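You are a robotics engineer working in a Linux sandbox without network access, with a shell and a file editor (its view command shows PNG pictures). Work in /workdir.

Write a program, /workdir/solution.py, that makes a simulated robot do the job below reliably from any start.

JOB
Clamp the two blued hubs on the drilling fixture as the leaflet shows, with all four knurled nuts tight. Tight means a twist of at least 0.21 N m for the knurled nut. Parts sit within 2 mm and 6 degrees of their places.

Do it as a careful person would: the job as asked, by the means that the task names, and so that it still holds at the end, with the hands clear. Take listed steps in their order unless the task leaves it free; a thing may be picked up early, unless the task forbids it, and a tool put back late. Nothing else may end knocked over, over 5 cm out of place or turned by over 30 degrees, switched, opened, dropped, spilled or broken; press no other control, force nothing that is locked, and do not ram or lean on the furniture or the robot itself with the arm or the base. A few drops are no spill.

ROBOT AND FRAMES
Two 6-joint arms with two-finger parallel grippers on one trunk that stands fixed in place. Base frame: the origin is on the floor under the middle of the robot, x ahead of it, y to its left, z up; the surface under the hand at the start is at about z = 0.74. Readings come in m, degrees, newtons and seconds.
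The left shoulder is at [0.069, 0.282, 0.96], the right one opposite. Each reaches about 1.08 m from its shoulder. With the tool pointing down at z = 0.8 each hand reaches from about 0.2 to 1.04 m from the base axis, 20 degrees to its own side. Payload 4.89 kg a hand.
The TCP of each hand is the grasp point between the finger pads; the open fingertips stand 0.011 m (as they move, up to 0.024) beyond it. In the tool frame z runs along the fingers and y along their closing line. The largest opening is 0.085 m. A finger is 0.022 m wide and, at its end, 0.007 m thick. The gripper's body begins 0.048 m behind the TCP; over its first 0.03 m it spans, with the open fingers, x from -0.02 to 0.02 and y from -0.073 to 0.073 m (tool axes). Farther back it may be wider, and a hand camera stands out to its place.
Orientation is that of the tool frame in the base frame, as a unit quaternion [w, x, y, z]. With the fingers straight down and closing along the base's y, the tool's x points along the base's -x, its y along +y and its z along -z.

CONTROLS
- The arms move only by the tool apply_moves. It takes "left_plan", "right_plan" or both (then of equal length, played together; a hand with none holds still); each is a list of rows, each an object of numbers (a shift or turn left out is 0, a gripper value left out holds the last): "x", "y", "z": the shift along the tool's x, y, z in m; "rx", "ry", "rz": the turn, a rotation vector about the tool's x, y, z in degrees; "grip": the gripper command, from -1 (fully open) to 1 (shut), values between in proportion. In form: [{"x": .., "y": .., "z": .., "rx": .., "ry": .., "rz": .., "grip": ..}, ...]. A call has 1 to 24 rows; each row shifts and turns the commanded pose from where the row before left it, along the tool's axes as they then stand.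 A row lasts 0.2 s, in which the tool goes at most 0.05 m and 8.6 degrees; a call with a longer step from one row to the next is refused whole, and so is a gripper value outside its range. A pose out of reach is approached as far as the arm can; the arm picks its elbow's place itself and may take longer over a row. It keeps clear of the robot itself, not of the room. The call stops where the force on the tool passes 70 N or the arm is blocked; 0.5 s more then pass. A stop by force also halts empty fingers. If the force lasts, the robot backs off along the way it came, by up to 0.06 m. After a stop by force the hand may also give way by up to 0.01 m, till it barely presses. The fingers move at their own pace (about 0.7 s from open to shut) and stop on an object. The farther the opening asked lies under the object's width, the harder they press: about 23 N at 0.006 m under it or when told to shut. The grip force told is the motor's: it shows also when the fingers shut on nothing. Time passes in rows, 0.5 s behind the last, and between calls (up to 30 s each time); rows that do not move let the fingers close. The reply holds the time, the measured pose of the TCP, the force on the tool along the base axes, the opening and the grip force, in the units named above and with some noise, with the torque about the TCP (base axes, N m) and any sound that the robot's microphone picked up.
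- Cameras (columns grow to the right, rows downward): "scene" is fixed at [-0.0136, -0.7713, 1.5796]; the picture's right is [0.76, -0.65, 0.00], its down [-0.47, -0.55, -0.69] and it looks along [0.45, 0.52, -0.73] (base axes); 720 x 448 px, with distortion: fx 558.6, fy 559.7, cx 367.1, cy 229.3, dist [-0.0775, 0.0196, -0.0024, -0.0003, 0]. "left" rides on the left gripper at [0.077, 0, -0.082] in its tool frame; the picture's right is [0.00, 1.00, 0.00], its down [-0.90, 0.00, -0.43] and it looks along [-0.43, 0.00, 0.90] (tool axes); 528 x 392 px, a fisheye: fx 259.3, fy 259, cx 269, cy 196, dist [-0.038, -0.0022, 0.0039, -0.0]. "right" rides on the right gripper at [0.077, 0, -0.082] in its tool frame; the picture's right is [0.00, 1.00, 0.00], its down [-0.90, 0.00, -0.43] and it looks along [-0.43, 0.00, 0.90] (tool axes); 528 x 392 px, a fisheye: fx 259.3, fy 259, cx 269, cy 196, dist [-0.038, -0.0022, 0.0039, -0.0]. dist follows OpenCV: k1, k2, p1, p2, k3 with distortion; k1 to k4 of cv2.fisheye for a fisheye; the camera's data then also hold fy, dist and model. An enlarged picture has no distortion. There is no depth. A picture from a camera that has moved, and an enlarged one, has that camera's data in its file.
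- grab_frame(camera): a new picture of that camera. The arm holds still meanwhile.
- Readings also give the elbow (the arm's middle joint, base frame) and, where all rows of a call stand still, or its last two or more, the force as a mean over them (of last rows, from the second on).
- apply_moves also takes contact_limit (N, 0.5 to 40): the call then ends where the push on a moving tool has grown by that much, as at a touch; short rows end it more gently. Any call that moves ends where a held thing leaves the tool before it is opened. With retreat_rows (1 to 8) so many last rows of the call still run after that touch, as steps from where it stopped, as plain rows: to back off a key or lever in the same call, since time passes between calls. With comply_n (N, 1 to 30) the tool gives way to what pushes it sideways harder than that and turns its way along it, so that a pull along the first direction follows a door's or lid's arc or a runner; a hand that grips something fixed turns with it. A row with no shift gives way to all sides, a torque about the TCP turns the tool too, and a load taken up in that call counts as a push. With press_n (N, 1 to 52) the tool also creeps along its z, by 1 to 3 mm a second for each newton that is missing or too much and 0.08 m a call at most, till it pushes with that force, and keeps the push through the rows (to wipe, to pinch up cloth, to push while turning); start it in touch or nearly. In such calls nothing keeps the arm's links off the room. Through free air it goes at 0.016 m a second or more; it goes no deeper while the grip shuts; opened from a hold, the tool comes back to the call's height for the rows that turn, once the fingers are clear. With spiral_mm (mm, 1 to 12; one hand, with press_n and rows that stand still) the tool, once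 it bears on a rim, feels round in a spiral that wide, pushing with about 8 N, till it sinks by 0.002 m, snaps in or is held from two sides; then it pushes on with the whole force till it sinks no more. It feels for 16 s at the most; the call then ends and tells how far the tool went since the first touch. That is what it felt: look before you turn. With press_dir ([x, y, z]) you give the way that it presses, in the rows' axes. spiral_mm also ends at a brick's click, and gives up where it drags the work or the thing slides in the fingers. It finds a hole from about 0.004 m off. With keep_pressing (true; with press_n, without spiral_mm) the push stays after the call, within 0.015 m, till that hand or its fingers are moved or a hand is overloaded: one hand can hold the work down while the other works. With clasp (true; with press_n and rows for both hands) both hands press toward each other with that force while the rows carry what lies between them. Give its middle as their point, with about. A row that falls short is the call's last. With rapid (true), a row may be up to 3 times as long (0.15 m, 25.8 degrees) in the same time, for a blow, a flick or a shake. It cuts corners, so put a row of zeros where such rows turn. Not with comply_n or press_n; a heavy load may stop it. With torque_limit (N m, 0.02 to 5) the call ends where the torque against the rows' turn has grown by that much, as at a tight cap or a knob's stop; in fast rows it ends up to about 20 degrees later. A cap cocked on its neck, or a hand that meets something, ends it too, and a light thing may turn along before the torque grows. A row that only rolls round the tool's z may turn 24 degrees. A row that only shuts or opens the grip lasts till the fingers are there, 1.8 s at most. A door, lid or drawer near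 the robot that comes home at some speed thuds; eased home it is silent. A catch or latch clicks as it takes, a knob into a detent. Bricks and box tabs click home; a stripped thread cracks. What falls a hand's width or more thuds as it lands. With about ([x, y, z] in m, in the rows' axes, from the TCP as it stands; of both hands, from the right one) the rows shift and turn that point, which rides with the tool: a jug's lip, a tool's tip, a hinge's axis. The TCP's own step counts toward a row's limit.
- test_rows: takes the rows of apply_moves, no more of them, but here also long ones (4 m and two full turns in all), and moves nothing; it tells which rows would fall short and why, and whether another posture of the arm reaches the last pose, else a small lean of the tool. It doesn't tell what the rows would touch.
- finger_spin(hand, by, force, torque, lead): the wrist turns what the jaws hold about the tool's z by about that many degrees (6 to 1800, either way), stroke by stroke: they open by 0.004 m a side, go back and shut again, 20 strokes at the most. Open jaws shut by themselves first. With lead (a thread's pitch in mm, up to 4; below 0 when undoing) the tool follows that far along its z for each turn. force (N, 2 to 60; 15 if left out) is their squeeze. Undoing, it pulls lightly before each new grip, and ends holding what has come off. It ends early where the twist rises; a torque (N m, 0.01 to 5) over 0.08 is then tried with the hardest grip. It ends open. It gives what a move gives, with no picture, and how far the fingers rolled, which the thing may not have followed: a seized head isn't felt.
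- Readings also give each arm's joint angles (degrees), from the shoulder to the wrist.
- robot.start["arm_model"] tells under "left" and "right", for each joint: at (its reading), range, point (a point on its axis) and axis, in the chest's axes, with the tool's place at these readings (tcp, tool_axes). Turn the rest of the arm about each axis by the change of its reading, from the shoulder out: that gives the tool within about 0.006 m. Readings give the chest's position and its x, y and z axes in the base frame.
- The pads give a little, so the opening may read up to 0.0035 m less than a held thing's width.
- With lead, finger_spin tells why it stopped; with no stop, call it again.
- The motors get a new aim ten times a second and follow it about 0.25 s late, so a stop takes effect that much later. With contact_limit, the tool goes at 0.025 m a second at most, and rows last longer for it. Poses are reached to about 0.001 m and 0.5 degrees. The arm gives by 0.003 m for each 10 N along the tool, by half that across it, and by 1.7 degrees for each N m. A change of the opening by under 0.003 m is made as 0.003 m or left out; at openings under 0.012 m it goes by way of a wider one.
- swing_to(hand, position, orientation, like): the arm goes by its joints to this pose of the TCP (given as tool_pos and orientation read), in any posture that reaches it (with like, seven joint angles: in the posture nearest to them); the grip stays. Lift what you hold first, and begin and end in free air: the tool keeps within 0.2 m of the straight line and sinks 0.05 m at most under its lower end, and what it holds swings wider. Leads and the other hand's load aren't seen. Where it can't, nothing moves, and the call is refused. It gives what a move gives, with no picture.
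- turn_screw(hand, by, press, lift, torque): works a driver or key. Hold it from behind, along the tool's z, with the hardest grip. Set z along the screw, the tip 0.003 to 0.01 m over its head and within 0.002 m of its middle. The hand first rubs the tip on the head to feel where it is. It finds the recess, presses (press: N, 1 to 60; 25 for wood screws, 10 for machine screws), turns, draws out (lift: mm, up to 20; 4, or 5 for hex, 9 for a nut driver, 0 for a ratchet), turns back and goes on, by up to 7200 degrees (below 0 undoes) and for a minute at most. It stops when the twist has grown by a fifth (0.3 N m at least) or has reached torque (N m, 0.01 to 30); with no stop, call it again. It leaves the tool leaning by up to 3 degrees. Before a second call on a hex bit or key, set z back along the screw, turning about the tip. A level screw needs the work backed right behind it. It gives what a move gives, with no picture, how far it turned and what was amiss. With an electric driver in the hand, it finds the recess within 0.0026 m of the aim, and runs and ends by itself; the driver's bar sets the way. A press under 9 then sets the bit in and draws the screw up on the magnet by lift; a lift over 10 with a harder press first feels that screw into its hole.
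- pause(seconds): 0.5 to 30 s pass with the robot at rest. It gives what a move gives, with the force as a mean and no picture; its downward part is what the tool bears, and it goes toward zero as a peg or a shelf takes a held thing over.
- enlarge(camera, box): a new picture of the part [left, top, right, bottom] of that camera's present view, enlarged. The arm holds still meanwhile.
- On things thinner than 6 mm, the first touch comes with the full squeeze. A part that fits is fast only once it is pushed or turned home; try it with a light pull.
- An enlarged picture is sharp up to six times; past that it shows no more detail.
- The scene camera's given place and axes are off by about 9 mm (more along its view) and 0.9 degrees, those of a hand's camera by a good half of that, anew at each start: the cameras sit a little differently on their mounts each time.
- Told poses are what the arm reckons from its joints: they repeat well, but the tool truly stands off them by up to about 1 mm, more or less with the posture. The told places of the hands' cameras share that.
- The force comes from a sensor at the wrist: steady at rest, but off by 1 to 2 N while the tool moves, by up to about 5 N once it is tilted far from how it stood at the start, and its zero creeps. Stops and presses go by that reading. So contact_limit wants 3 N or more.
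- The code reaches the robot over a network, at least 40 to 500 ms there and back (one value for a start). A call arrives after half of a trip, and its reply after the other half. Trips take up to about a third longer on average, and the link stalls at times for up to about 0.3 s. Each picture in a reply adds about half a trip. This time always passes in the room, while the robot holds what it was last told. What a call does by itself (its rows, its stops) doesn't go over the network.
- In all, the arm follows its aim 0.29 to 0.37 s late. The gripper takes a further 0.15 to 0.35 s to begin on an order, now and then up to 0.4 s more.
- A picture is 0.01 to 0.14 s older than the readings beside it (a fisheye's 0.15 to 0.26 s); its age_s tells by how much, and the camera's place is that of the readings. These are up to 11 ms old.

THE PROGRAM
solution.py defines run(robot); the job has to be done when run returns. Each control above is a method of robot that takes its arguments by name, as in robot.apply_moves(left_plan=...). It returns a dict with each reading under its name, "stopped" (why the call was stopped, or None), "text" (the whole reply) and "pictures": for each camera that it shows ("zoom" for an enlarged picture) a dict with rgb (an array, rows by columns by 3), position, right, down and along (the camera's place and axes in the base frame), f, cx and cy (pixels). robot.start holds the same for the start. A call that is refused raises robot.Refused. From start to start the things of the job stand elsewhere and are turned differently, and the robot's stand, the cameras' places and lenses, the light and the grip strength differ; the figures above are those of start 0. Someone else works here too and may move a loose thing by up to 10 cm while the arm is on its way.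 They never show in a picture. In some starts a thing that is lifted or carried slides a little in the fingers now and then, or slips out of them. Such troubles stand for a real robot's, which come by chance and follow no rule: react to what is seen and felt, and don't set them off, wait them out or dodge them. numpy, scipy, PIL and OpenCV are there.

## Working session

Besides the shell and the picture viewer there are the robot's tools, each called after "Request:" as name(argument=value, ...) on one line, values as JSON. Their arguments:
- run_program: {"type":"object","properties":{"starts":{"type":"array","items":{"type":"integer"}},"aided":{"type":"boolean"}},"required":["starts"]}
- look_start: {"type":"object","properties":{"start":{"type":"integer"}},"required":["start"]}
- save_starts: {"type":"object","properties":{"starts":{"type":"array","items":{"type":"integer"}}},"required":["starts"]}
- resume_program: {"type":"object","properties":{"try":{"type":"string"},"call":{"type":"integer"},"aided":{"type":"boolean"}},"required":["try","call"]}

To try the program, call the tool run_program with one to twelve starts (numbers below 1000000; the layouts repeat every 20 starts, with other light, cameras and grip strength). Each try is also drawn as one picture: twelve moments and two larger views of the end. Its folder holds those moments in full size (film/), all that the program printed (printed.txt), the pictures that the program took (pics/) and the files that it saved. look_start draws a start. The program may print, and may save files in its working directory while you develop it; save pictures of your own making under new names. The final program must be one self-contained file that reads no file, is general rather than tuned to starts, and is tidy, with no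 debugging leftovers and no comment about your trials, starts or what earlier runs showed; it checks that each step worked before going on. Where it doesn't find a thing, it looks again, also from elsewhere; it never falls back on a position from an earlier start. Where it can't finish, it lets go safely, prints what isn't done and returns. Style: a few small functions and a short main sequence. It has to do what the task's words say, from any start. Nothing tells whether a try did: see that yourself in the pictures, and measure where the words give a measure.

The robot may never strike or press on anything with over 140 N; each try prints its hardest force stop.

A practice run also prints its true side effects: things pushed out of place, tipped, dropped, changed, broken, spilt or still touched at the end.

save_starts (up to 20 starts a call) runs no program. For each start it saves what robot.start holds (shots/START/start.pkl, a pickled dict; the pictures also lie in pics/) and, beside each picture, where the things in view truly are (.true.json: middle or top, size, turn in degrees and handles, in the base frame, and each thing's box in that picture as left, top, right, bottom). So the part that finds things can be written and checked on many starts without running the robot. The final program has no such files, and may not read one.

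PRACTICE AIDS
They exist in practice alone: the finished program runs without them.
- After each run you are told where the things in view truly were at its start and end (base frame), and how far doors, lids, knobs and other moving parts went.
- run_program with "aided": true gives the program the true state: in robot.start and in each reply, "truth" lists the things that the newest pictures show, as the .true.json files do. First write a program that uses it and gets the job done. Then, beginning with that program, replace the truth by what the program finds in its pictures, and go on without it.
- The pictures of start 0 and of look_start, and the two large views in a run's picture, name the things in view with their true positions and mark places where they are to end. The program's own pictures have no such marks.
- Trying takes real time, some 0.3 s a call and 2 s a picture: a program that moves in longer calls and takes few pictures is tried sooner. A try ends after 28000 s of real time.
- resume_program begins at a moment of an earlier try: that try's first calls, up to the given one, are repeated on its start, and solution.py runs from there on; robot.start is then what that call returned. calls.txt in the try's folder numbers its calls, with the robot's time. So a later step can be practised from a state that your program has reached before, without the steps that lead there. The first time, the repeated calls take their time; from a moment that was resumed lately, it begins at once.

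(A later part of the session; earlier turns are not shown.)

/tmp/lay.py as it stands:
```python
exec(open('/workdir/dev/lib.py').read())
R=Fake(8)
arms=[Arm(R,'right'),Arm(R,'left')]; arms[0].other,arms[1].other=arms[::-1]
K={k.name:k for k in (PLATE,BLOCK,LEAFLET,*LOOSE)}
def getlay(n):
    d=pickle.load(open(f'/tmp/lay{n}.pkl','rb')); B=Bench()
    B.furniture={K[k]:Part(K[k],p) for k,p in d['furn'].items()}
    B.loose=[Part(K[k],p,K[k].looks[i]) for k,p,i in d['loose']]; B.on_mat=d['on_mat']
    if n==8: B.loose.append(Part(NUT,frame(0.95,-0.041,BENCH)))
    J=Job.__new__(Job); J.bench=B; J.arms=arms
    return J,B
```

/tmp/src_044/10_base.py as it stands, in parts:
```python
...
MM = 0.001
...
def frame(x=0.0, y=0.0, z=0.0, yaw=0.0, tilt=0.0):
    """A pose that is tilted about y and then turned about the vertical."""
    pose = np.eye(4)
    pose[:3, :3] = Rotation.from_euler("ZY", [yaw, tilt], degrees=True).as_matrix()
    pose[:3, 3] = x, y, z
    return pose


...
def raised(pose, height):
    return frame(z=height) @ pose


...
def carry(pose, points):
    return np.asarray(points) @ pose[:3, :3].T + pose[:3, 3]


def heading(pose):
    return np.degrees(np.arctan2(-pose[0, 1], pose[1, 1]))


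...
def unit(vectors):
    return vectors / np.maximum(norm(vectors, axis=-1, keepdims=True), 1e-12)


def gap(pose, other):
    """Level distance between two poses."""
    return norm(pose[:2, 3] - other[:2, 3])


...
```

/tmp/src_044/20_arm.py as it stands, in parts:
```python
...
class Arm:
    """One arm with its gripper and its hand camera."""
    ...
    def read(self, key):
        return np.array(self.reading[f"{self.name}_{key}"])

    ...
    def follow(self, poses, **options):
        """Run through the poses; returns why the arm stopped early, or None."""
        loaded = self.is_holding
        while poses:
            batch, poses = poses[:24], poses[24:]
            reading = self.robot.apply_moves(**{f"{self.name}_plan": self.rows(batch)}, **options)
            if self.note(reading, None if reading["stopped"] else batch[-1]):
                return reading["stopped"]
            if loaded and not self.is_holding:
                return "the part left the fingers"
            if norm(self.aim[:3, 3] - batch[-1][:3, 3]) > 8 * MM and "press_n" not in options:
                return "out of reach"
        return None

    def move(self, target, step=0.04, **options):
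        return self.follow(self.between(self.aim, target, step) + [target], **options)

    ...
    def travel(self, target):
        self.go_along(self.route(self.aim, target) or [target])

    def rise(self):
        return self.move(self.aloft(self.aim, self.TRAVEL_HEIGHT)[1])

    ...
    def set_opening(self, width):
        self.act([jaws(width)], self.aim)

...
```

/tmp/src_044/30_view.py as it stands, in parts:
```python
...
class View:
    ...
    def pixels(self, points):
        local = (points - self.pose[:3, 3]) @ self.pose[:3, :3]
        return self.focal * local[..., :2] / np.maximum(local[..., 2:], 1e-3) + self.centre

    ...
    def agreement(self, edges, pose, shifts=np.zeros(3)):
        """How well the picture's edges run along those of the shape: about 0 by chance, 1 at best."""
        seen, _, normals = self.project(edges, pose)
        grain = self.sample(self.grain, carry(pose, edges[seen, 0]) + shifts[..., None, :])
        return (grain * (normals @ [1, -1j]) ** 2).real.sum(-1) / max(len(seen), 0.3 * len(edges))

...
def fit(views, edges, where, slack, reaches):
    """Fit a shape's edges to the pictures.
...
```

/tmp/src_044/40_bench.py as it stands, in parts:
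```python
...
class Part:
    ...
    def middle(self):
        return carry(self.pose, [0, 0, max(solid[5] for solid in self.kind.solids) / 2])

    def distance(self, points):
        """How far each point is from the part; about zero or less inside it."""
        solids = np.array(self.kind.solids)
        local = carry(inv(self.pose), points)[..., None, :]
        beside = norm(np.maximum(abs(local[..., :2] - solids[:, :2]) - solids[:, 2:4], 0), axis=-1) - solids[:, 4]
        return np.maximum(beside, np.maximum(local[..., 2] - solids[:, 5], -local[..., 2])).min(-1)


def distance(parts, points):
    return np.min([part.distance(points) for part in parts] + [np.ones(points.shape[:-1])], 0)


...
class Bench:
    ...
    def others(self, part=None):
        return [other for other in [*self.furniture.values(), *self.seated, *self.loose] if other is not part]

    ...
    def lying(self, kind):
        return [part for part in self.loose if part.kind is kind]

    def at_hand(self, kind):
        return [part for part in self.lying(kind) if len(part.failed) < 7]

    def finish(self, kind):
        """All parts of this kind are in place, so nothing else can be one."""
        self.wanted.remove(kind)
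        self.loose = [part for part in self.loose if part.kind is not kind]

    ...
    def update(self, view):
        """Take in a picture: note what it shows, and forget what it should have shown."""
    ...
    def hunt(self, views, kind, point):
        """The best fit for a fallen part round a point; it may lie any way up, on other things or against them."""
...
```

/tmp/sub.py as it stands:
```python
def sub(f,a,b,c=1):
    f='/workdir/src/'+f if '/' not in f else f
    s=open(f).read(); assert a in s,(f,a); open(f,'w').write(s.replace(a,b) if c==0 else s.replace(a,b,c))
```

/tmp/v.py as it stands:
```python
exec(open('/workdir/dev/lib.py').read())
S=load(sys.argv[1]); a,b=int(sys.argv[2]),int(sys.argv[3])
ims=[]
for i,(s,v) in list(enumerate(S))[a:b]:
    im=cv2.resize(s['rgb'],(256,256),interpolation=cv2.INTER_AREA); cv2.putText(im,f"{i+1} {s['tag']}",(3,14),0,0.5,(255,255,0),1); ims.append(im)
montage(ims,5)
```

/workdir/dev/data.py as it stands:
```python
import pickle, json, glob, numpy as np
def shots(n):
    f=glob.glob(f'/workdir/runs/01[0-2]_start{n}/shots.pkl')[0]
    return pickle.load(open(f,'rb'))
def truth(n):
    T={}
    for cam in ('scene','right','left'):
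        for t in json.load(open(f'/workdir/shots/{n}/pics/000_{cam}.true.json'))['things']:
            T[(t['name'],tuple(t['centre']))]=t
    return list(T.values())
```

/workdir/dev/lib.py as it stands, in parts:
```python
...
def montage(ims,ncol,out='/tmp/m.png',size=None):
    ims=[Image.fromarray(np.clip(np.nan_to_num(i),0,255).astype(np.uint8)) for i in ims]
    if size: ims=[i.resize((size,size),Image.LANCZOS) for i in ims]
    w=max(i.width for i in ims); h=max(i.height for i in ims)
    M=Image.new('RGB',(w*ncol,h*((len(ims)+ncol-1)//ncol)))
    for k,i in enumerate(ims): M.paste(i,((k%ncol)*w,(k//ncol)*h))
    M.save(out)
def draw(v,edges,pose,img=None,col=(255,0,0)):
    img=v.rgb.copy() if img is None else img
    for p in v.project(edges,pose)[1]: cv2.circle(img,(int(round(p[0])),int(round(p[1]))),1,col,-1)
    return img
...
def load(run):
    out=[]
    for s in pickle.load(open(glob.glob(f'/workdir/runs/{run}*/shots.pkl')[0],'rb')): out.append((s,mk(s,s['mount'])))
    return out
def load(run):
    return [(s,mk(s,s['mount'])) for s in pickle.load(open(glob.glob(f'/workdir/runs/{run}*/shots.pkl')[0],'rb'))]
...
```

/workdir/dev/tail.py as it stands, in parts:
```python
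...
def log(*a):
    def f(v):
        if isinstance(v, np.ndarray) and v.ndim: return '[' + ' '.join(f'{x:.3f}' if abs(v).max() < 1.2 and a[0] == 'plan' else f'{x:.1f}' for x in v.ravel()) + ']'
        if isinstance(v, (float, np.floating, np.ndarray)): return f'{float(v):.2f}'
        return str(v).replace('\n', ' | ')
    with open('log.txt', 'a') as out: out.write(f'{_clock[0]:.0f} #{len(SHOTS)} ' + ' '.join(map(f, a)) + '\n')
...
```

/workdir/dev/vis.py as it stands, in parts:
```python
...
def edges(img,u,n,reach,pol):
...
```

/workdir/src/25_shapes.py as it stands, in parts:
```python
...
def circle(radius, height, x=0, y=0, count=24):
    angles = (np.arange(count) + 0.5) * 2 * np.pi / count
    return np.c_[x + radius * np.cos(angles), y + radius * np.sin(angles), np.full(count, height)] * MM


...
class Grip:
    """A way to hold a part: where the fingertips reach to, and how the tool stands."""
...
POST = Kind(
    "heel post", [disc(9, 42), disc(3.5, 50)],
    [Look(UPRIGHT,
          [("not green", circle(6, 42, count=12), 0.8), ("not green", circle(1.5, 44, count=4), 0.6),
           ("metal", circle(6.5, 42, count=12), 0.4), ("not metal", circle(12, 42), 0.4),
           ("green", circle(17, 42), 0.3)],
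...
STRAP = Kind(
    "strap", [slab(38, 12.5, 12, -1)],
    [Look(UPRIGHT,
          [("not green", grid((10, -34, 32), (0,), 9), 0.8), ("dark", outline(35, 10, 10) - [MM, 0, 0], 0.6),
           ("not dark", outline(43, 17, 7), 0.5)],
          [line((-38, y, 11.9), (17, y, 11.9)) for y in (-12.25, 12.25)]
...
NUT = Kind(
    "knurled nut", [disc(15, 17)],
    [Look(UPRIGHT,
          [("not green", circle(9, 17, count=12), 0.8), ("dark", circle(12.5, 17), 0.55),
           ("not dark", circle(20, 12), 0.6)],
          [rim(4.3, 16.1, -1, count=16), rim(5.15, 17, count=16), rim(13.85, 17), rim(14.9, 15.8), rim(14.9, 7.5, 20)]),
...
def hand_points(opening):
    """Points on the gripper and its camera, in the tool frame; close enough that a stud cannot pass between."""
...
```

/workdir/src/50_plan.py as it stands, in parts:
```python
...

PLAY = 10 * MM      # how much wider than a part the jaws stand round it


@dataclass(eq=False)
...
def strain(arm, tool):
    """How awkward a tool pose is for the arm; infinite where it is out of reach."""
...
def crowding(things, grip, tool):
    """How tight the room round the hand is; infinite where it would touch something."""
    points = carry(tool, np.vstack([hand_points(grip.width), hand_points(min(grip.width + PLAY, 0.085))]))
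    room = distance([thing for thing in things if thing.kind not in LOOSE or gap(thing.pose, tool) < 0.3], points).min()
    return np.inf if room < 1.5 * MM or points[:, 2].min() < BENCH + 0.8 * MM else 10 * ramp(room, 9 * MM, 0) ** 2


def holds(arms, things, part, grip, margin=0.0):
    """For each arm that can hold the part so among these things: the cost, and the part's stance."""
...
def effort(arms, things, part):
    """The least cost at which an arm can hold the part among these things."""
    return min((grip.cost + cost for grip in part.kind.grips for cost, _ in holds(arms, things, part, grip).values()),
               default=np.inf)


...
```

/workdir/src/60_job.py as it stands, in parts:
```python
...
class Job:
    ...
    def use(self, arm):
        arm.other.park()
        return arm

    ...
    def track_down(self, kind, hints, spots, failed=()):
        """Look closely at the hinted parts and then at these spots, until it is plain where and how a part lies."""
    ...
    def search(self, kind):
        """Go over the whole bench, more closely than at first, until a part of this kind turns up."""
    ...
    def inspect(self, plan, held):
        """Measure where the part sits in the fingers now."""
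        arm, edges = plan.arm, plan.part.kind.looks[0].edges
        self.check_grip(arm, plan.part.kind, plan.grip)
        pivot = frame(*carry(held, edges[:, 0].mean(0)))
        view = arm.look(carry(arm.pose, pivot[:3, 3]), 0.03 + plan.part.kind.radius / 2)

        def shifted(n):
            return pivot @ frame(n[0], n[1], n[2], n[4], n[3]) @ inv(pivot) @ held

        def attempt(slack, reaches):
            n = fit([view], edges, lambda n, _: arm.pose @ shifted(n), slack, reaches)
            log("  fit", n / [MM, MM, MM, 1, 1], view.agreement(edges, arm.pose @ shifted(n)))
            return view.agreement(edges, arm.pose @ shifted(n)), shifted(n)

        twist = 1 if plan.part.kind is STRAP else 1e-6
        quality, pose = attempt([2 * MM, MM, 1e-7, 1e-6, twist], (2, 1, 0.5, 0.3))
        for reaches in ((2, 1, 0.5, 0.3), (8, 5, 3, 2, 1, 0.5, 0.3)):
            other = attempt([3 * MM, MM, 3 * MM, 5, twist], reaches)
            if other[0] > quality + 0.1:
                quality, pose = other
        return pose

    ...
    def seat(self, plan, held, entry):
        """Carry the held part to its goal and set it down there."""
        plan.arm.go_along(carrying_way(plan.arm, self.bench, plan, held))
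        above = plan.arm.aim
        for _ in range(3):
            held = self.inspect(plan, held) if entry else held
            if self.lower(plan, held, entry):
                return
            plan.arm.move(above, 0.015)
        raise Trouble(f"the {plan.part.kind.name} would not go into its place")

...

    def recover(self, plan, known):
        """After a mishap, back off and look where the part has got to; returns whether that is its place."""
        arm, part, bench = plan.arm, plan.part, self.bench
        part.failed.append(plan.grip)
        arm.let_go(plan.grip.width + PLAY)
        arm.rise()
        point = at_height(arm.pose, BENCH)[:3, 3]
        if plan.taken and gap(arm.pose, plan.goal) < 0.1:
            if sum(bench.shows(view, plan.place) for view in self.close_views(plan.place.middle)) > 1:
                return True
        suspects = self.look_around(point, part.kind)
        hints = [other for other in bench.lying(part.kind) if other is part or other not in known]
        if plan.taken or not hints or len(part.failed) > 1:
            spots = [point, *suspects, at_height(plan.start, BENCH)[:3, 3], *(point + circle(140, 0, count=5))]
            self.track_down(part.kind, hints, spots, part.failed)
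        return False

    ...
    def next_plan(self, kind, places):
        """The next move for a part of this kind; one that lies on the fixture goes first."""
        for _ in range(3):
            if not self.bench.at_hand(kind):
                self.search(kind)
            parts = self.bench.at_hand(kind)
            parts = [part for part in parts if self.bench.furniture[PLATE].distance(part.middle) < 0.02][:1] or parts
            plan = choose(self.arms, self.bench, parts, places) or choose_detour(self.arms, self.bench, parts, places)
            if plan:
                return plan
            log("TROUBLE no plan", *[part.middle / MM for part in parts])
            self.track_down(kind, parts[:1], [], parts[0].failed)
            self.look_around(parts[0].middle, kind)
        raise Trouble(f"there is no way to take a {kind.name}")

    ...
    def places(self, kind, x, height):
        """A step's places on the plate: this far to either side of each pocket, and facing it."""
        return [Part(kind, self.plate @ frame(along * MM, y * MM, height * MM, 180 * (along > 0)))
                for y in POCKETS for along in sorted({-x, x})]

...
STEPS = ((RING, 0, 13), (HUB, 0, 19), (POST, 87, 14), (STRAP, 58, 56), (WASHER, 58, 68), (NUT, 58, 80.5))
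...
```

View /tmp/m.png

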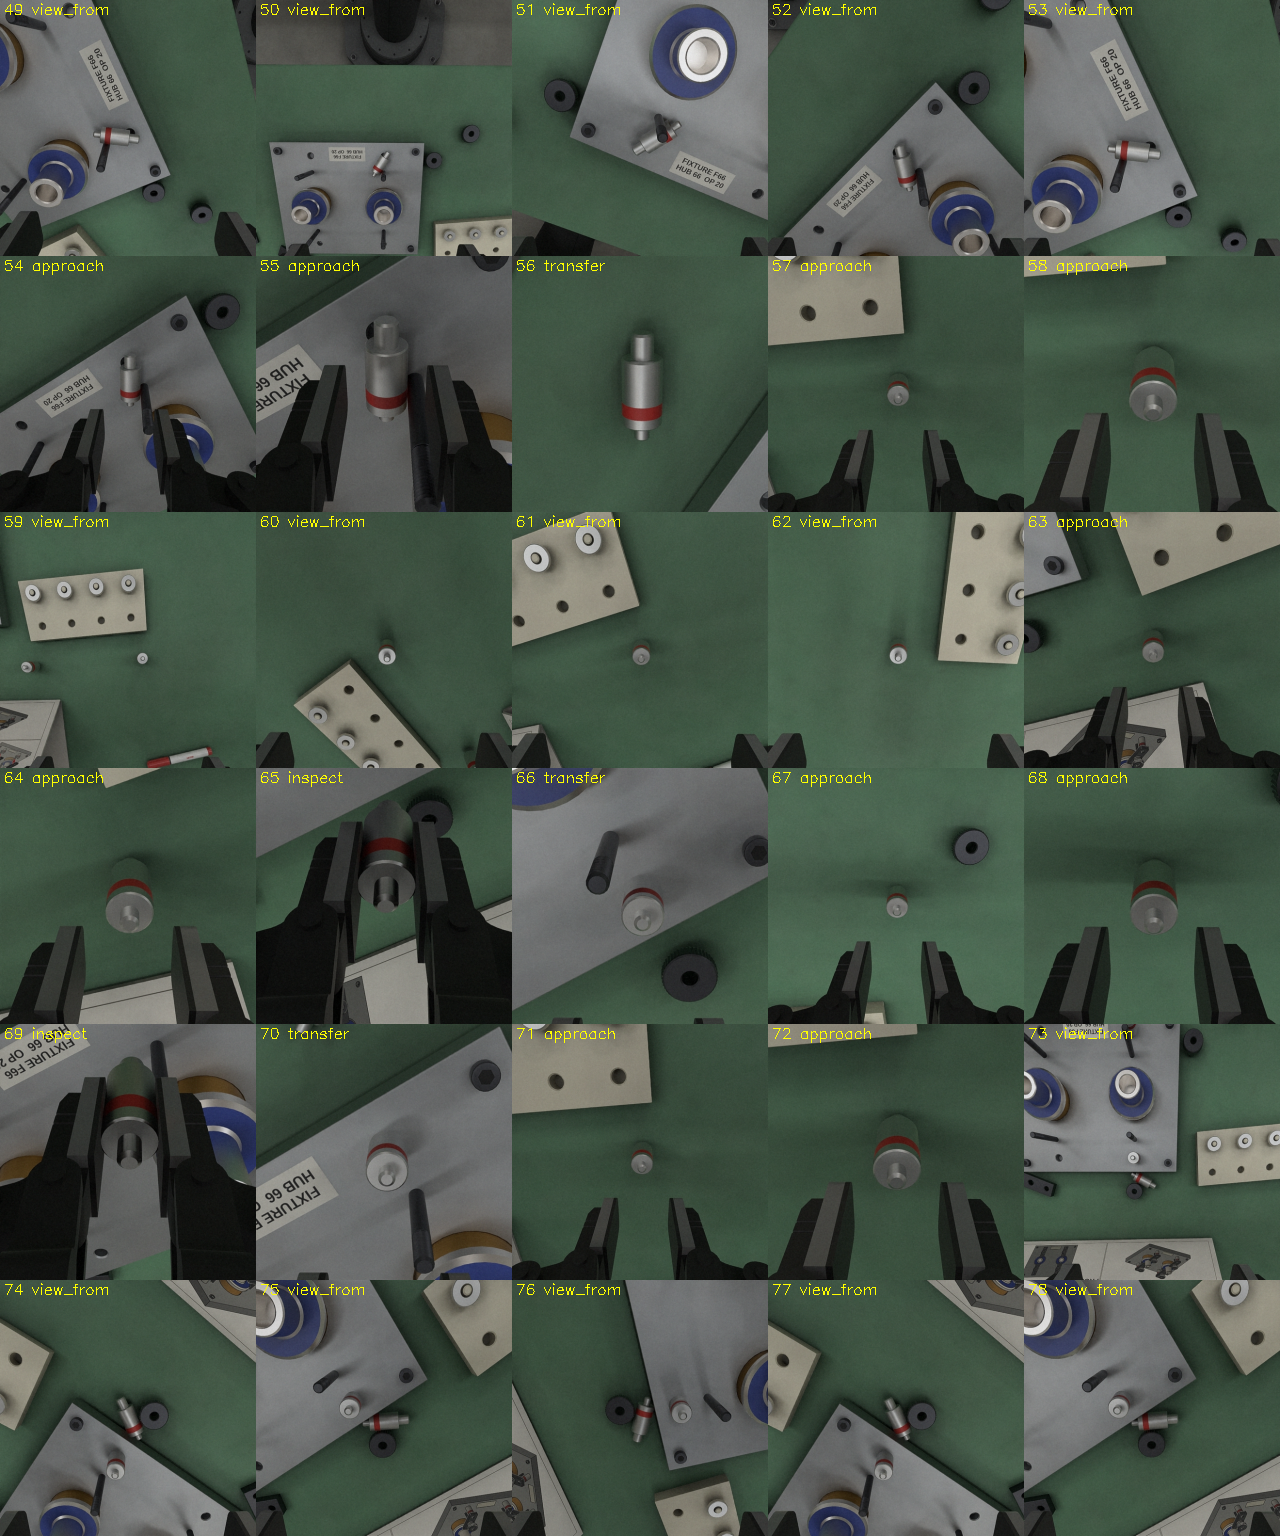

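```bash
cd /workdir; grep -a -n -E "^(267|2[7-9][0-9]|30[0-9]) " runs/049_start175/log.txt | cut -c1-330; echo; grep -a -E "^(11[0-9][0-9]|12[0-9][0-9]) " runs/049_start168/log.txt | cut -c1-260; python3 /tmp/v.py 049_start175 42 47
```

```text
34:267 #42 confirm [0.3 0.4] 0.88
35:267 #42 plan heel post left [0.545 0.389] 2.51 18.00 0 0 [0.508 -0.034] True
36:282 #44 look [0.1 -0.2] [0.1 -0.2] 0.00 0.77
37:282 #44 take None [0.5 -0.2 -0.0] 17.70 [-0.7 0.2 0.8]
38:295 #45   fit [0.9 0.3 -0.0 -0.0 -0.0] 0.15
39:295 #45   fit [2.7 0.5 -1.9 1.5 0.0] 0.23
40:295 #45   fit [-8.9 -0.3 10.7 -16.7 -0.0] 0.32
41:295 #45 STOP 301.60 left ['follow', 'move', 'lower', 'seat'] stopped in row 10 (left hand): the force on the tool changed by as much as was asked; the commanded pose now lies on the row's line, as far along as the tool got [504.8 -31.6 812.4] [-1.0 0.8 1.5]
42:295 #45 lower [-0.3 0.4] True [-0.1 0.2 0.3] [-1.0 0.8 1.5]
43:306 #46 confirm [-3.3 6.0] 0.14
44:306 #46 TROUBLE the heel post does not sit in its place

1142 #125 look [0.5 0.1] [0.5 0.1] 0.00 0.61
1142 #125 take None [0.1 -0.3 0.0] 28.70 [-0.9 -1.1 1.3]
1142 #125 lower [0.2 0.4] False [0.3 0.7 -1.7] [3.8 0.2 4.1]
1160 #126 confirm [2.2 2.6] 0.73
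1160 #126 TROUBLE the knurled nut does not sit in its place
1176 #129 confirm [3.2 1.5] 0.91
1176 #129 confirm [4.4 3.1] 0.77
1176 #129 confirm [2.6 2.1] 0.80
1182 #130   around
1197 #133 hunt [663.8 -307.3 740.0] ([658.3, -290.9, 754.6], 0.91, 1, 90)
1197 #133 plan knurled nut right [0.663 -0.298] 46.78 30.00 55 0 [0.854 -0.165] True
1216 #135 look [-0.0 -0.4] [-0.0 -0.4] -0.27 0.77
1216 #135 take None [-0.1 0.4 -0.3] 28.30 [0.8 0.1 -1.2]
1227 #136   fit [1.2 0.2 0.0 -0.0 -0.0] 0.74
1227 #136   fit [1.0 0.2 0.3 0.7 -0.0] 0.74
1227 #136   fit [1.0 0.2 0.3 0.7 -0.0] 0.74
1227 #136 STOP 1231.70 right ['follow', 'move', 'lower', 'seat'] stopped in row 10 (right hand): the force on the tool changed by as much as was asked; the commanded pose now lies on the row's line, as far along as the tool got [853.1 -178.8 844.4] [2.8 0.2 2.
1227 #136 lower [-0.3 -0.0] True [-0.7 0.2 0.9] [2.8 0.2 2.7]
1235 #137 confirm [-0.2 0.6] 0.71
1235 #137 TROUBLE row 1 steps farther than a row can; nothing moved
1254 #140 confirm [-0.1 0.0] 0.87
1254 #140 confirm [-0.1 0.2] 0.73
1254 #140 confirm [0.1 -0.2] 0.81
1254 #140 pull [-13.0 36.0 26.0 44.0 27.0 44.0 27.0 44.0 29.0 39.0 25.0 47.0 33.0 23.0 48.0 33.0 23.0 50.0 33.0 25.0 52.0 35.0 25.0 47.0 31.0 23.0 44.0 28.0 41.0 27.0 42.0 27.0 43.0 25.0 39.0 25.0 40.0 27.0 37.0 25.0 34.0 20.0 33.0 26.0 30.0 26.0] 38.20 -100.8
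```

View /tmp/m.png

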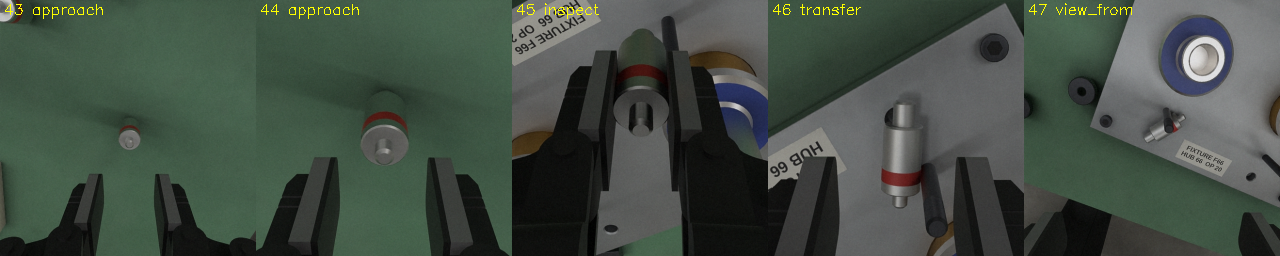

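```bash
cd /workdir; awk '$2>1228 && $2<1250' runs/049_start168/calls.txt; cat > /tmp/t7.py <<'E'
import glob,re,collections,numpy as np
Q=collections.defaultdict(list)
for f in sorted(glob.glob('/workdir/runs/03[136]_*/log.txt')+glob.glob('/workdir/runs/04[59]_*/log.txt')):
    L=open(f,errors='ignore').read().split('\n'); kind=None
    for i,l in enumerate(L):
        if ' plan ' in l and 'TROUBLE' not in l: kind=l.split(' plan ')[1].split(' left')[0].split(' right')[0]
        if '  fit' in l and '  fit' not in L[i-1]:
            qs=[float(x.split()[-1]) for x in L[i:i+3]]
            best=qs[0]; k=0
            for j in (1,2):
                if qs[j]>best+0.1: best=qs[j]; k=j
            after=' '.join(x for x in L[i+3:i+9])
            after=after.split(' plan ')[0]
            Q[kind].append(best)
            if best<0.5 or k: print(f.split('/')[-2],l.split()[1],kind,qs,re.search(r'\[.*\]',L[i+k]).group(0),'spiral' in after,'TROUBLE' in after)
for k,v in Q.items(): print(k,len(v),np.percentile(v,[0,1,5,25,50,75]).round(2))
E
python3 /tmp/t7.py
```

```text
579 1228.9 s apply_moves
580 1231.7 s apply_moves
581 1233.2 s apply_moves
582 1234.6 s apply_moves
583 1234.8 s enlarge
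584 1237.3 s apply_moves
585 1238.6 s apply_moves
586 1239.8 s apply_moves
587 1241.6 s apply_moves
588 1245.1 s apply_moves
589 1245.3 s enlarge
590 1249.3 s apply_moves
591 1249.5 s enlarge
031_start112 #82 strap [0.55, 0.66, 0.66] [2.3 -0.3 -2.6 0.7 0.2] True False
031_start114 #92 strap [0.45, 0.57, 0.59] [2.1 -0.7 -1.6 0.6 0.3] False False
031_start115 #28 nest ring [0.37, 0.46, 0.69] [1.5 -0.1 -1.4 -6.2 -0.0] False False
031_start116 #32 nest ring [0.31, 0.41, 0.51] [1.9 0.0 -2.0 -5.5 -0.0] True True
031_start117 #30 nest ring [0.52, 0.83, 0.83] [0.6 0.1 -1.4 -0.2 -0.0] False False
031_start117 #74 strap [0.47, 0.59, 0.59] [1.4 -0.2 -2.8 0.9 0.3] True False
031_start118 #63 strap [0.64, 0.75, 0.75] [2.0 0.3 -2.4 0.6 0.0] True False
031_start119 #70 strap [0.71, 0.83, 0.8] [-1.4 -0.8 2.2 -1.2 0.1] True False
033_start121 #31 nest ring [0.71, 0.82, 0.82] [0.3 -0.3 -0.9 0.0 -0.0] False False
033_start121 #73 strap [0.49, 0.59, 0.59] [-0.0 -0.3 -0.0 -0.0 0.5] False False
033_start123 #71 strap [0.6, 0.72, 0.72] [1.1 0.1 -2.1 0.3 0.2] True False
033_start124 #74 strap [0.47, 0.54, 0.54] [-0.4 0.4 -0.0 -0.0 -0.1] False False
033_start125 #69 strap [0.48, 0.64, 0.65] [1.4 -0.7 -0.4 2.8 0.6] True False
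033_start126 #71 strap [0.56, 0.71, 0.7] [2.0 -0.5 -2.4 1.4 -0.1] True False
033_start127 #74 strap [0.57, 0.72, 0.71] [2.1 -0.4 -2.5 0.8 0.0] True False
033_start128 #57 heel post [0.47, 0.5, 0.27] [-0.2 -0.7 0.0 -0.0 0.0] False False
033_start128 #61 heel post [0.43, 0.43, 0.42] [-0.1 0.1 0.0 0.0 -0.0] False False
033_start128 #65 strap [0.49, 0.55, 0.55] [0.7 -0.2 -0.0 -0.0 0.1] False False
033_start128 #73 strap [0.49, 0.53, 0.53] [1.4 -0.1 -0.0 -0.0 0.1] True False
033_start128 #77 strap [0.31, 0.29, 0.24] [1.4 -0.1 -0.0 0.0 0.1] True False
033_start129 #27 nest ring [0.74, 0.86, 0.86] [1.0 0.2 -1.0 -0.1 -0.0] False False
033_start131 #45 nest ring [0.35, 0.38, 0.85] [2.3 -0.2 -5.6 7.0 -0.0] False False
033_start131 #85 strap [0.39, 0.41, 0.68] [1.5 1.3 1.0 0.2 -0.3] False False
045_start148 #45 nest ring [0.74, 0.89, 0.65] [0.5 0.9 -1.3 -0.1 0.0] False False
045_start148 #65 heel post [0.35, 0.36, 0.29] [-0.6 -0.6 0.0 -0.0 0.0] False False
045_start148 #92 heel post [0.18, 0.68, 0.39] [-4.2 0.7 3.0 -0.3 0.0] True False
045_start148 #96 strap [0.6, 0.71, 0.71] [3.0 0.6 -2.9 0.7 0.1] True False
045_start148 #104 strap [0.54, 0.44, 0.74] [1.9 0.7 0.5 0.6 -0.2] True False
045_start151 #33 nest ring [0.67, 0.84, 0.84] [0.5 -0.4 -1.3 0.1 -0.0] False False
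045_start151 #83 washer [0.23, 0.22, 0.86] [-0.2 -0.2 -4.4 0.2 -0.0] True False
049_start168 #62 heel post [0.49, 0.51, 0.33] [-0.0 0.5 -0.0 -0.0 0.0] False False
049_start168 #81 strap [0.48, 0.55, 0.55] [-0.2 0.6 -0.0 0.0 0.1] False False
049_start175 #29 nest ring [0.7, 0.83, 0.83] [0.5 -0.4 -0.9 -0.0 0.0] False False
049_start175 #33 nest ring [0.74, 0.86, 0.86] [1.0 0.6 -0.9 -0.0 -0.0] False False
049_start175 #45 heel post [0.15, 0.23, 0.32] [-8.9 -0.3 10.7 -16.7 -0.0] False True
049_start208 #32 nest ring [0.62, 0.79, 0.79] [0.2 -0.3 -1.3 0.2 0.0] False False
049_start208 #36 nest ring [0.69, 0.79, 0.79] [0.1 -0.2 -0.8 0.0 -0.0] False False
nest ring 56 [0.51 0.6  0.69 0.79 0.84 0.86]
hub 50 [0.78 0.79 0.81 0.86 0.88 0.9 ]
heel post 99 [0.32 0.35 0.51 0.62 0.66 0.7 ]
strap 96 [0.31 0.46 0.49 0.58 0.65 0.7 ]
washer 95 [0.68 0.69 0.72 0.79 0.83 0.86]
knurled nut 92 [0.53 0.54 0.58 0.68 0.74 0.77]
```

```bash
cd /workdir; cat > /tmp/t8.py <<'E'
exec(open('/tmp/lay.py').read())
Arm.can_reach=lambda s,*a: True
S=load('049_start175')
J,B=getlay(15)
for kind,x,h in STEPS[:2]: B.seated+=J.places(kind,x,h); B.finish(kind)
pl=J.places(POST,87,14); B.seated+=pl[2:]; B.loose=[p for p in B.loose if p.kind is not POST]
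print([p.middle for p in B.seated])
B.update(S[87][1])
B.loose=[p for p in B.loose if p.kind is not POST]
post=B.hunt([v for s,v in S[84:87]],POST,np.array([.721,-.0227,.749])); print(post.middle,post.quality,post.pose)
B.loose.append(post)
nut=min(B.lying(NUT),key=lambda p:gap(p.pose,post.pose)); print(nut.middle)
print('post',effort(arms,B.others(post),post),'w/o nut',effort(arms,[t for t in B.others(post) if t is not nut],post),'nut',effort(arms,B.others(nut),nut))
for g in NUT.grips:
    print(g.lean,{a.name:(round(c,1),round(heading(s))) for a,(c,s) in holds(arms,B.others(nut),nut,g).items()})
for g in POST.grips:
    print(g.width,g.lean,g.along,g.aside,{a.name:(round(c,1),round(heading(s))) for a,(c,s) in holds(arms,[t for t in B.others(post) if t is not nut],post,g).items()})
E
python3 /tmp/t8.py
```

```text
[array([ 0.595, -0.165,  0.769]), array([ 0.595, -0.035,  0.769]), array([ 0.595, -0.165,  0.795]), array([ 0.595, -0.035,  0.795]), array([ 0.508, -0.035,  0.779]), array([ 0.682, -0.035,  0.779])]
[ 0.721 -0.023  0.749] 1.0828575423634912 [[ 0.     0.883 -0.47   0.733]
 [-0.    -0.47  -0.883 -0.001]
 [-1.     0.     0.     0.749]
 [ 0.     0.     0.     1.   ]]
[ 0.741 -0.039  0.748]
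post inf w/o nut inf nut 2.274416227429369
0 {'right': (np.float64(2.4), -30), 'left': (np.float64(2.3), -30)}
15 {'right': (np.float64(1.1), 150), 'left': (np.float64(4.4), 135)}
-15 {'right': (np.float64(0.2), -30), 'left': (np.float64(0.0), -30)}
30 {'right': (np.float64(3.9), 150)}
-30 {'right': (np.float64(3.0), -30), 'left': (np.float64(2.8), -30)}
55 {}
-35 {}
55 {}
-35 {}
0 {}
0 {}
0 {}
0.018000000000000002 0 0 0 {}
0.018000000000000002 15 0 0 {}
0.018000000000000002 -15 0 0 {}
0.018000000000000002 30 0 0 {}
0.018000000000000002 -30 0 0 {}
0.018000000000000002 0 0 0 {}
0.018000000000000002 15 0 0 {}
0.018000000000000002 -15 0 0 {}
0.018000000000000002 30 0 0 {}
0.018000000000000002 -30 0 0 {}
0.018000000000000002 -30 0 0 {}
0.018000000000000002 -45 0 0 {}
0.018000000000000002 0 27 0 {}
0.018000000000000002 0 27 0 {}
0.018000000000000002 0 15 0 {}
0.018000000000000002 0 15 0 {}
0.018000000000000002 0 38 0 {}
0.018000000000000002 0 38 0 {}
0.05 0 25 0 {}
0.05 0 25 0 {}
0.05 0 25 -6 {}
0.05 0 25 -6 {}
0.05 0 25 6 {}
0.05 0 25 6 {}
```

```bash
cd /workdir; cat > /tmp/t9.py <<'E'
exec(open('/workdir/dev/lib.py').read())
def cases():
    for run,i in (('049_start175',45),('045_start148',65),('045_start148',92),('033_start128',57),('033_start128',61),('049_start168',62),('049_start175',65)):
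        s,v=load(run)[i-1]; yield run,i,s,v
ims=[]
for run,i,s,v in cases():
    g=min(POST.grips[:12],key=lambda g:norm(carry(v.tool@inv(g.tool),POST.looks[0].edges[:,0].mean(0))-s['point'])+0.01*(1-(v.tool@inv(g.tool))[2,2]))
    held=inv(g.tool); edges=POST.looks[0].edges
    pivot=frame(*carry(held,edges[:,0].mean(0)))
    def shifted(n): return pivot@frame(n[0],n[1],n[2],n[4],n[3])@inv(pivot)@held
    res=[]
    shifts=np.array([[x,y,z] for x in np.arange(-10,10.1,.7) for y in (-.5,0,.5) for z in np.arange(-8,14.1,1)])*MM
    for t in range(-30,31,3):
        a=v.agreement(edges,v.tool@shifted([0,0,0,t,0]),shifts@v.tool[:3,:3].T); k=a.argmax(); res.append((a[k],t,shifts[k]))
    res.sort(key=lambda r:-r[0])
    out=[]
    for a,t,sh in res[:4]:
        n0=np.r_[sh,t,0]
        n=n0+fit([v],edges,lambda n,_:v.tool@shifted(n0+n),[3*MM,MM,3*MM,5,1e-6],(1,.5,.3))
        out.append((v.agreement(edges,v.tool@shifted(n)),n))
    print(run,i,g.lean,g.height,s['opening'])
    for (a,t,sh),(q,n) in zip(res,out): print('    ',round(a,2),t,sh/MM,'->',round(q,2),n/[MM,MM,MM,1,1])
    q,n=max(out,key=lambda o:o[0])
    ims.append(draw(v,edges,v.tool@shifted(n)))
montage(ims,4,size=320)
E
python3 /tmp/t9.py
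```

```text
049_start175 45 0 21.0 0.0177
     0.57 0 [-1.6  0.   4. ] -> 0.59 [ 0.016  0.07   2.274 -1.575 -0.   ]
     0.57 -3 [-0.9  0.   3. ] -> 0.59 [ 0.023  0.071  2.267 -1.58  -0.   ]
     0.5 3 [-0.9  0.   3. ] -> 0.49 [-0.227  0.032  2.293  2.045  0.   ]
     0.46 -6 [0.5 0.  1. ] -> 0.57 [ 0.763  0.092  1.185 -2.508  0.   ]
045_start148 65 -30 23.0 0.0181
     0.41 12 [-6.5 -0.5  9. ] -> 0.41 [-6.486 -1.349  9.023 13.34  -0.   ]
     0.4 18 [-7.9 -0.5 12. ] -> 0.33 [-5.361  0.253  8.784 19.055 -0.   ]
     0.36 15 [-6.5 -0.5 10. ] -> 0.31 [-4.169 -0.771  6.867 16.903 -0.   ]
     0.36 9 [-8.6 -0.5 11. ] -> 0.43 [-6.64  -1.381  9.04  11.457 -0.   ]
045_start148 92 -45 24.0 0.0181
     0.67 0 [-5.8  0.5  6. ] -> 0.67 [-3.172  0.508  3.386  0.119  0.   ]
     0.64 -3 [-4.4  0.5  4. ] -> 0.68 [-3.153  0.492  3.368  0.123  0.   ]
     0.46 -6 [-4.4  0.5  4. ] -> 0.57 [-3.178 -0.209  2.868 -2.663  0.   ]
     0.46 12 [-4.4  0.5  7. ] -> 0.37 [-3.612  0.419  5.195  6.515  0.   ]
033_start128 57 -30 23.0 0.018
     0.55 12 [-5.8  0.   9. ] -> 0.51 [-6.095 -0.676  9.153 10.333 -0.   ]
     0.53 9 [-7.9  0.5 11. ] -> 0.51 [-6.496 -0.429  9.575 10.872 -0.   ]
     0.53 15 [-8.6  0.5 13. ] -> 0.47 [-5.786  0.458  9.446 15.955  0.   ]
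     0.52 0 [-2.3 -0.5  2. ] -> 0.49 [-1.006 -0.458  0.561 -2.047 -0.   ]
033_start128 61 -30 23.0 0.018
     0.57 12 [-8.6  0.5 14. ] -> 0.5 [-6.719  0.606 11.785 12.31  -0.   ]
     0.52 15 [-6.5  0.5 12. ] -> 0.47 [-6.394  0.618 11.486 15.344 -0.   ]
     0.49 0 [-1.6  0.5  2. ] -> 0.43 [-0.965  0.232  1.044 -2.261  0.   ]
     0.46 18 [-7.9  0.5 14. ] -> 0.46 [-4.764  1.349  9.902 18.614 -0.   ]
049_start168 62 -30 31.0 0.0178
     0.57 -3 [-1.6  0.5  2. ] -> 0.49 [-0.591  0.464  1.051 -1.999  0.   ]
     0.49 6 [-0.9  0.5  2. ] -> 0.47 [-0.252  0.436  1.071  6.054 -0.   ]
     0.47 0 [0.5 0.5 0. ] -> 0.51 [-0.529  0.465  0.978 -1.958  0.   ]
     0.47 21 [-5.1  0.  12. ] -> 0.46 [-4.705  0.149 11.779 22.315 -0.   ]
049_start175 65 0 21.0 0.0179
     0.59 0 [ 0.5 -0.5  0. ] -> 0.58 [ 1.386 -0.293 -0.885 -1.232 -0.   ]
     0.54 -3 [ 1.2 -0.5 -1. ] -> 0.58 [ 1.384 -0.294 -0.882 -1.219 -0.   ]
     0.5 3 [-0.2 -0.5  1. ] -> 0.58 [ 1.363 -0.303 -0.856 -1.235 -0.   ]
     0.46 6 [-1.6 -0.5  3. ] -> 0.45 [-1.378 -0.287  2.604  5.841  0.   ]
```

View /tmp/m.png

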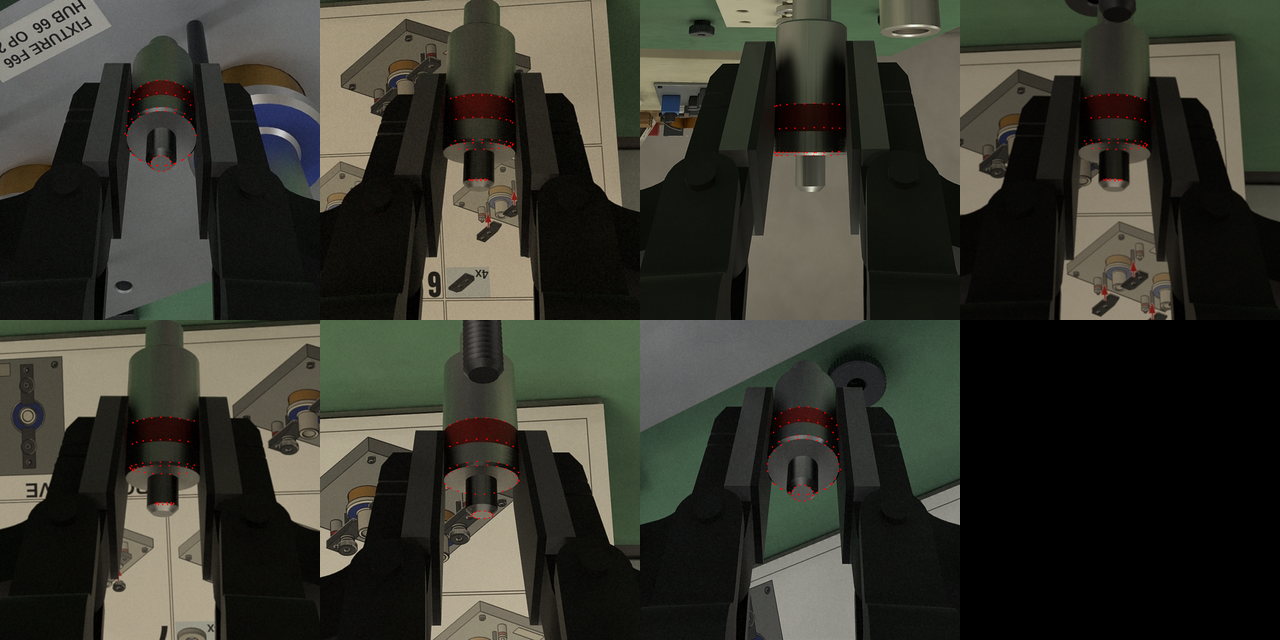

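```bash
cd /workdir; cp -r src /tmp/src_049; cat > /tmp/e3.py <<'E'
exec(open('/tmp/sub.py').read())
sub('20_arm.py','''        while poses:
            batch, poses = poses[:24], poses[24:]
''','''        for first in range(0, max(len(poses) - 1, 1), 23):
            batch = poses[first:first + 24]
''')
sub('20_arm.py','''            if norm(self.aim[:3, 3] - batch[-1][:3, 3]) > 8 * MM and "press_n" not in options:
''','''            off = self.aim - batch[-1]
            if (norm(off[:3, 3]) > 8 * MM or abs(off).max() > 0.08) and "press_n" not in options:
''')
sub('60_job.py','''        def shifted(n):
            return pivot @ frame(n[0], n[1], n[2], n[4], n[3]) @ inv(pivot) @ held

        def attempt(slack, reaches):
            n = fit([view], edges, lambda n, _: arm.pose @ shifted(n), slack, reaches)
            log("  fit", n / [MM, MM, MM, 1, 1], view.agreement(edges, arm.pose @ shifted(n)))
            return view.agreement(edges, arm.pose @ shifted(n)), shifted(n)

        twist = 1 if plan.part.kind is STRAP else 1e-6
        quality, pose = attempt([2 * MM, MM, 1e-7, 1e-6, twist], (2, 1, 0.5, 0.3))
        for reaches in ((2, 1, 0.5, 0.3), (8, 5, 3, 2, 1, 0.5, 0.3)):
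            other = attempt([3 * MM, MM, 3 * MM, 5, twist], reaches)
            if other[0] > quality + 0.1:
                quality, pose = other
        return pose
''','''        def fitted(slid, slack, reaches):
            def where(n, _=None):
                return raised(arm.pose, -slid * MM) @ pivot @ frame(n[0], n[1], n[2], n[4], n[3]) @ inv(pivot) @ held

            pose = where(fit([view], edges, where, slack, reaches + (2, 1, 0.5, 0.3)))
            log("  fit", slid, (pose - arm.pose @ held)[:3, 3] / MM, view.agreement(edges, pose))
            return view.agreement(edges, pose), inv(arm.pose) @ pose

        twist = 1 if plan.part.kind is STRAP else 1e-6
        quality, pose = fitted(0, [2 * MM, MM, 1e-7, 1e-6, twist], ())
        for slid, reaches in ((0, ()), (2, ()), (4, ()), (0, (8, 5, 3))):
            other = fitted(slid, [3 * MM, MM, 3 * MM, 5, twist], reaches)
            if other[0] > quality + 0.1:
                quality, pose = other
        return pose
''')
sub('60_job.py','''"""Measure where the part sits in the fingers now."""''','''"""Measure where the part sits in the fingers now; it counts as slid or tipped only if that fits much better."""''')
sub('50_plan.py','''PLAY = 10 * MM      # how much wider than a part the jaws stand round it
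''','''PLAY = 10 * MM         # how much wider than a part the jaws stand round it
PUSHER = Grip(4, 3)    # the jaws nearly shut, just over the ground
''')
s=open('src/50_plan.py').read()
s+='''

def choose_shove(arms, bench, part):
    """A level stroke of the fingers that pushes a hemmed-in part toward open ground, as (arm, start, end), or None."""
    things, body, strokes = bench.others(part), carry(part.pose, part.kind.points), []
    for yaw, aside, way in product(range(0, 360, 15), range(-24, 25, 4), (-1, 1)):
        lane = frame(*part.middle[:2], body[:, 2].min(), yaw) @ frame(aside * MM)
        tools = [lane @ frame(y=way * along * MM) @ PUSHER.tool for along in range(-75, 46, 5)]
        hands = np.array([carry(tool, hand_points(PUSHER.width)) for tool in tools])
        gaps = part.distance(hands)
        touch = (gaps.min(1) < 0).argmax()
        stroke = tools[max(touch - 3, 0):touch + 5]
        arm = min(arms, key=lambda arm: strain(arm, tools[touch]))
        if len(stroke) == 8 and all(strain(arm, tool) + crowding(things, PUSHER, tool) < np.inf for tool in stroke):
            ring = circle(2, 0)
            push = unit(ring[part.distance(hands[touch, gaps[touch].argmin()] + ring).argmin()])
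            room = np.minimum(distance(things, body + 20 * MM * push), 20 * MM).mean()
            strokes.append((room, arm, stroke[0], stroke[-1]))
    return max(strokes, key=lambda stroke: stroke[0])[1:] if strokes else None
'''
open('src/50_plan.py','w').write(s)
sub('60_job.py','''    def recover(self, plan, known):''','''    def shove(self, part):
        """Push a part gently out of a spot where the fingers cannot get round it."""
        stroke = choose_shove(self.arms, self.bench, part)
        if stroke:
            arm, start, end = stroke
            log("TROUBLE shove", arm.name, start[:3, 3] / MM, end[:3, 3] / MM)
            with suppress(Trouble):
                self.use(arm).travel(raised(start, 0.09))
                arm.set_opening(PUSHER.width)
                if not arm.move(start, 5 * MM, contact_limit=6):
                    arm.move(end, 5 * MM, contact_limit=6)
            arm.rise()

    def recover(self, plan, known):''')
sub('60_job.py','''        for _ in range(3):
            if not self.bench.at_hand(kind):''','''        for failures in range(6):
            if not self.bench.at_hand(kind):''')
sub('60_job.py','''            self.track_down(kind, parts[:1], [], parts[0].failed)
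''','''            if failures:
                self.shove(parts[0])
            self.track_down(kind, parts[:1], [], parts[0].failed)
''')
E
python3 /tmp/e3.py
python3 - <<'E'
s=open('/tmp/t8.py').read()
s=s[:s.index("for g in NUT.grips")]+'''
t=time.process_time(); a,st,en=choose_shove(arms,B,post); print(a.name,st[:3,3],en[:3,3],heading(st),time.process_time()-t)
v=S[86][1]; img=v.rgb.copy()
for tool,col in ((st,(255,255,0)),(en,(255,0,0))):
    for p in v.pixels(carry(tool,hand_points(PUSHER.width)[:60])): cv2.circle(img,(int(p[0]),int(p[1])),1,col,-1)
montage([img],1,size=700)
'''
open('/tmp/t10.py','w').write(s)
E
python3 /tmp/t10.py
```

```text
[array([ 0.595, -0.165,  0.769]), array([ 0.595, -0.035,  0.769]), array([ 0.595, -0.165,  0.795]), array([ 0.595, -0.035,  0.795]), array([ 0.508, -0.035,  0.779]), array([ 0.682, -0.035,  0.779])]
[ 0.721 -0.023  0.749] 1.0828575423634912 [[ 0.     0.883 -0.47   0.733]
 [-0.    -0.47  -0.883 -0.001]
 [-1.     0.     0.     0.749]
 [ 0.     0.     0.     1.   ]]
[ 0.741 -0.039  0.748]
post inf w/o nut inf nut 2.274416227429369
left [0.721 0.032 0.767] [ 0.721 -0.003  0.767] -0.0 5.662257617000002
```

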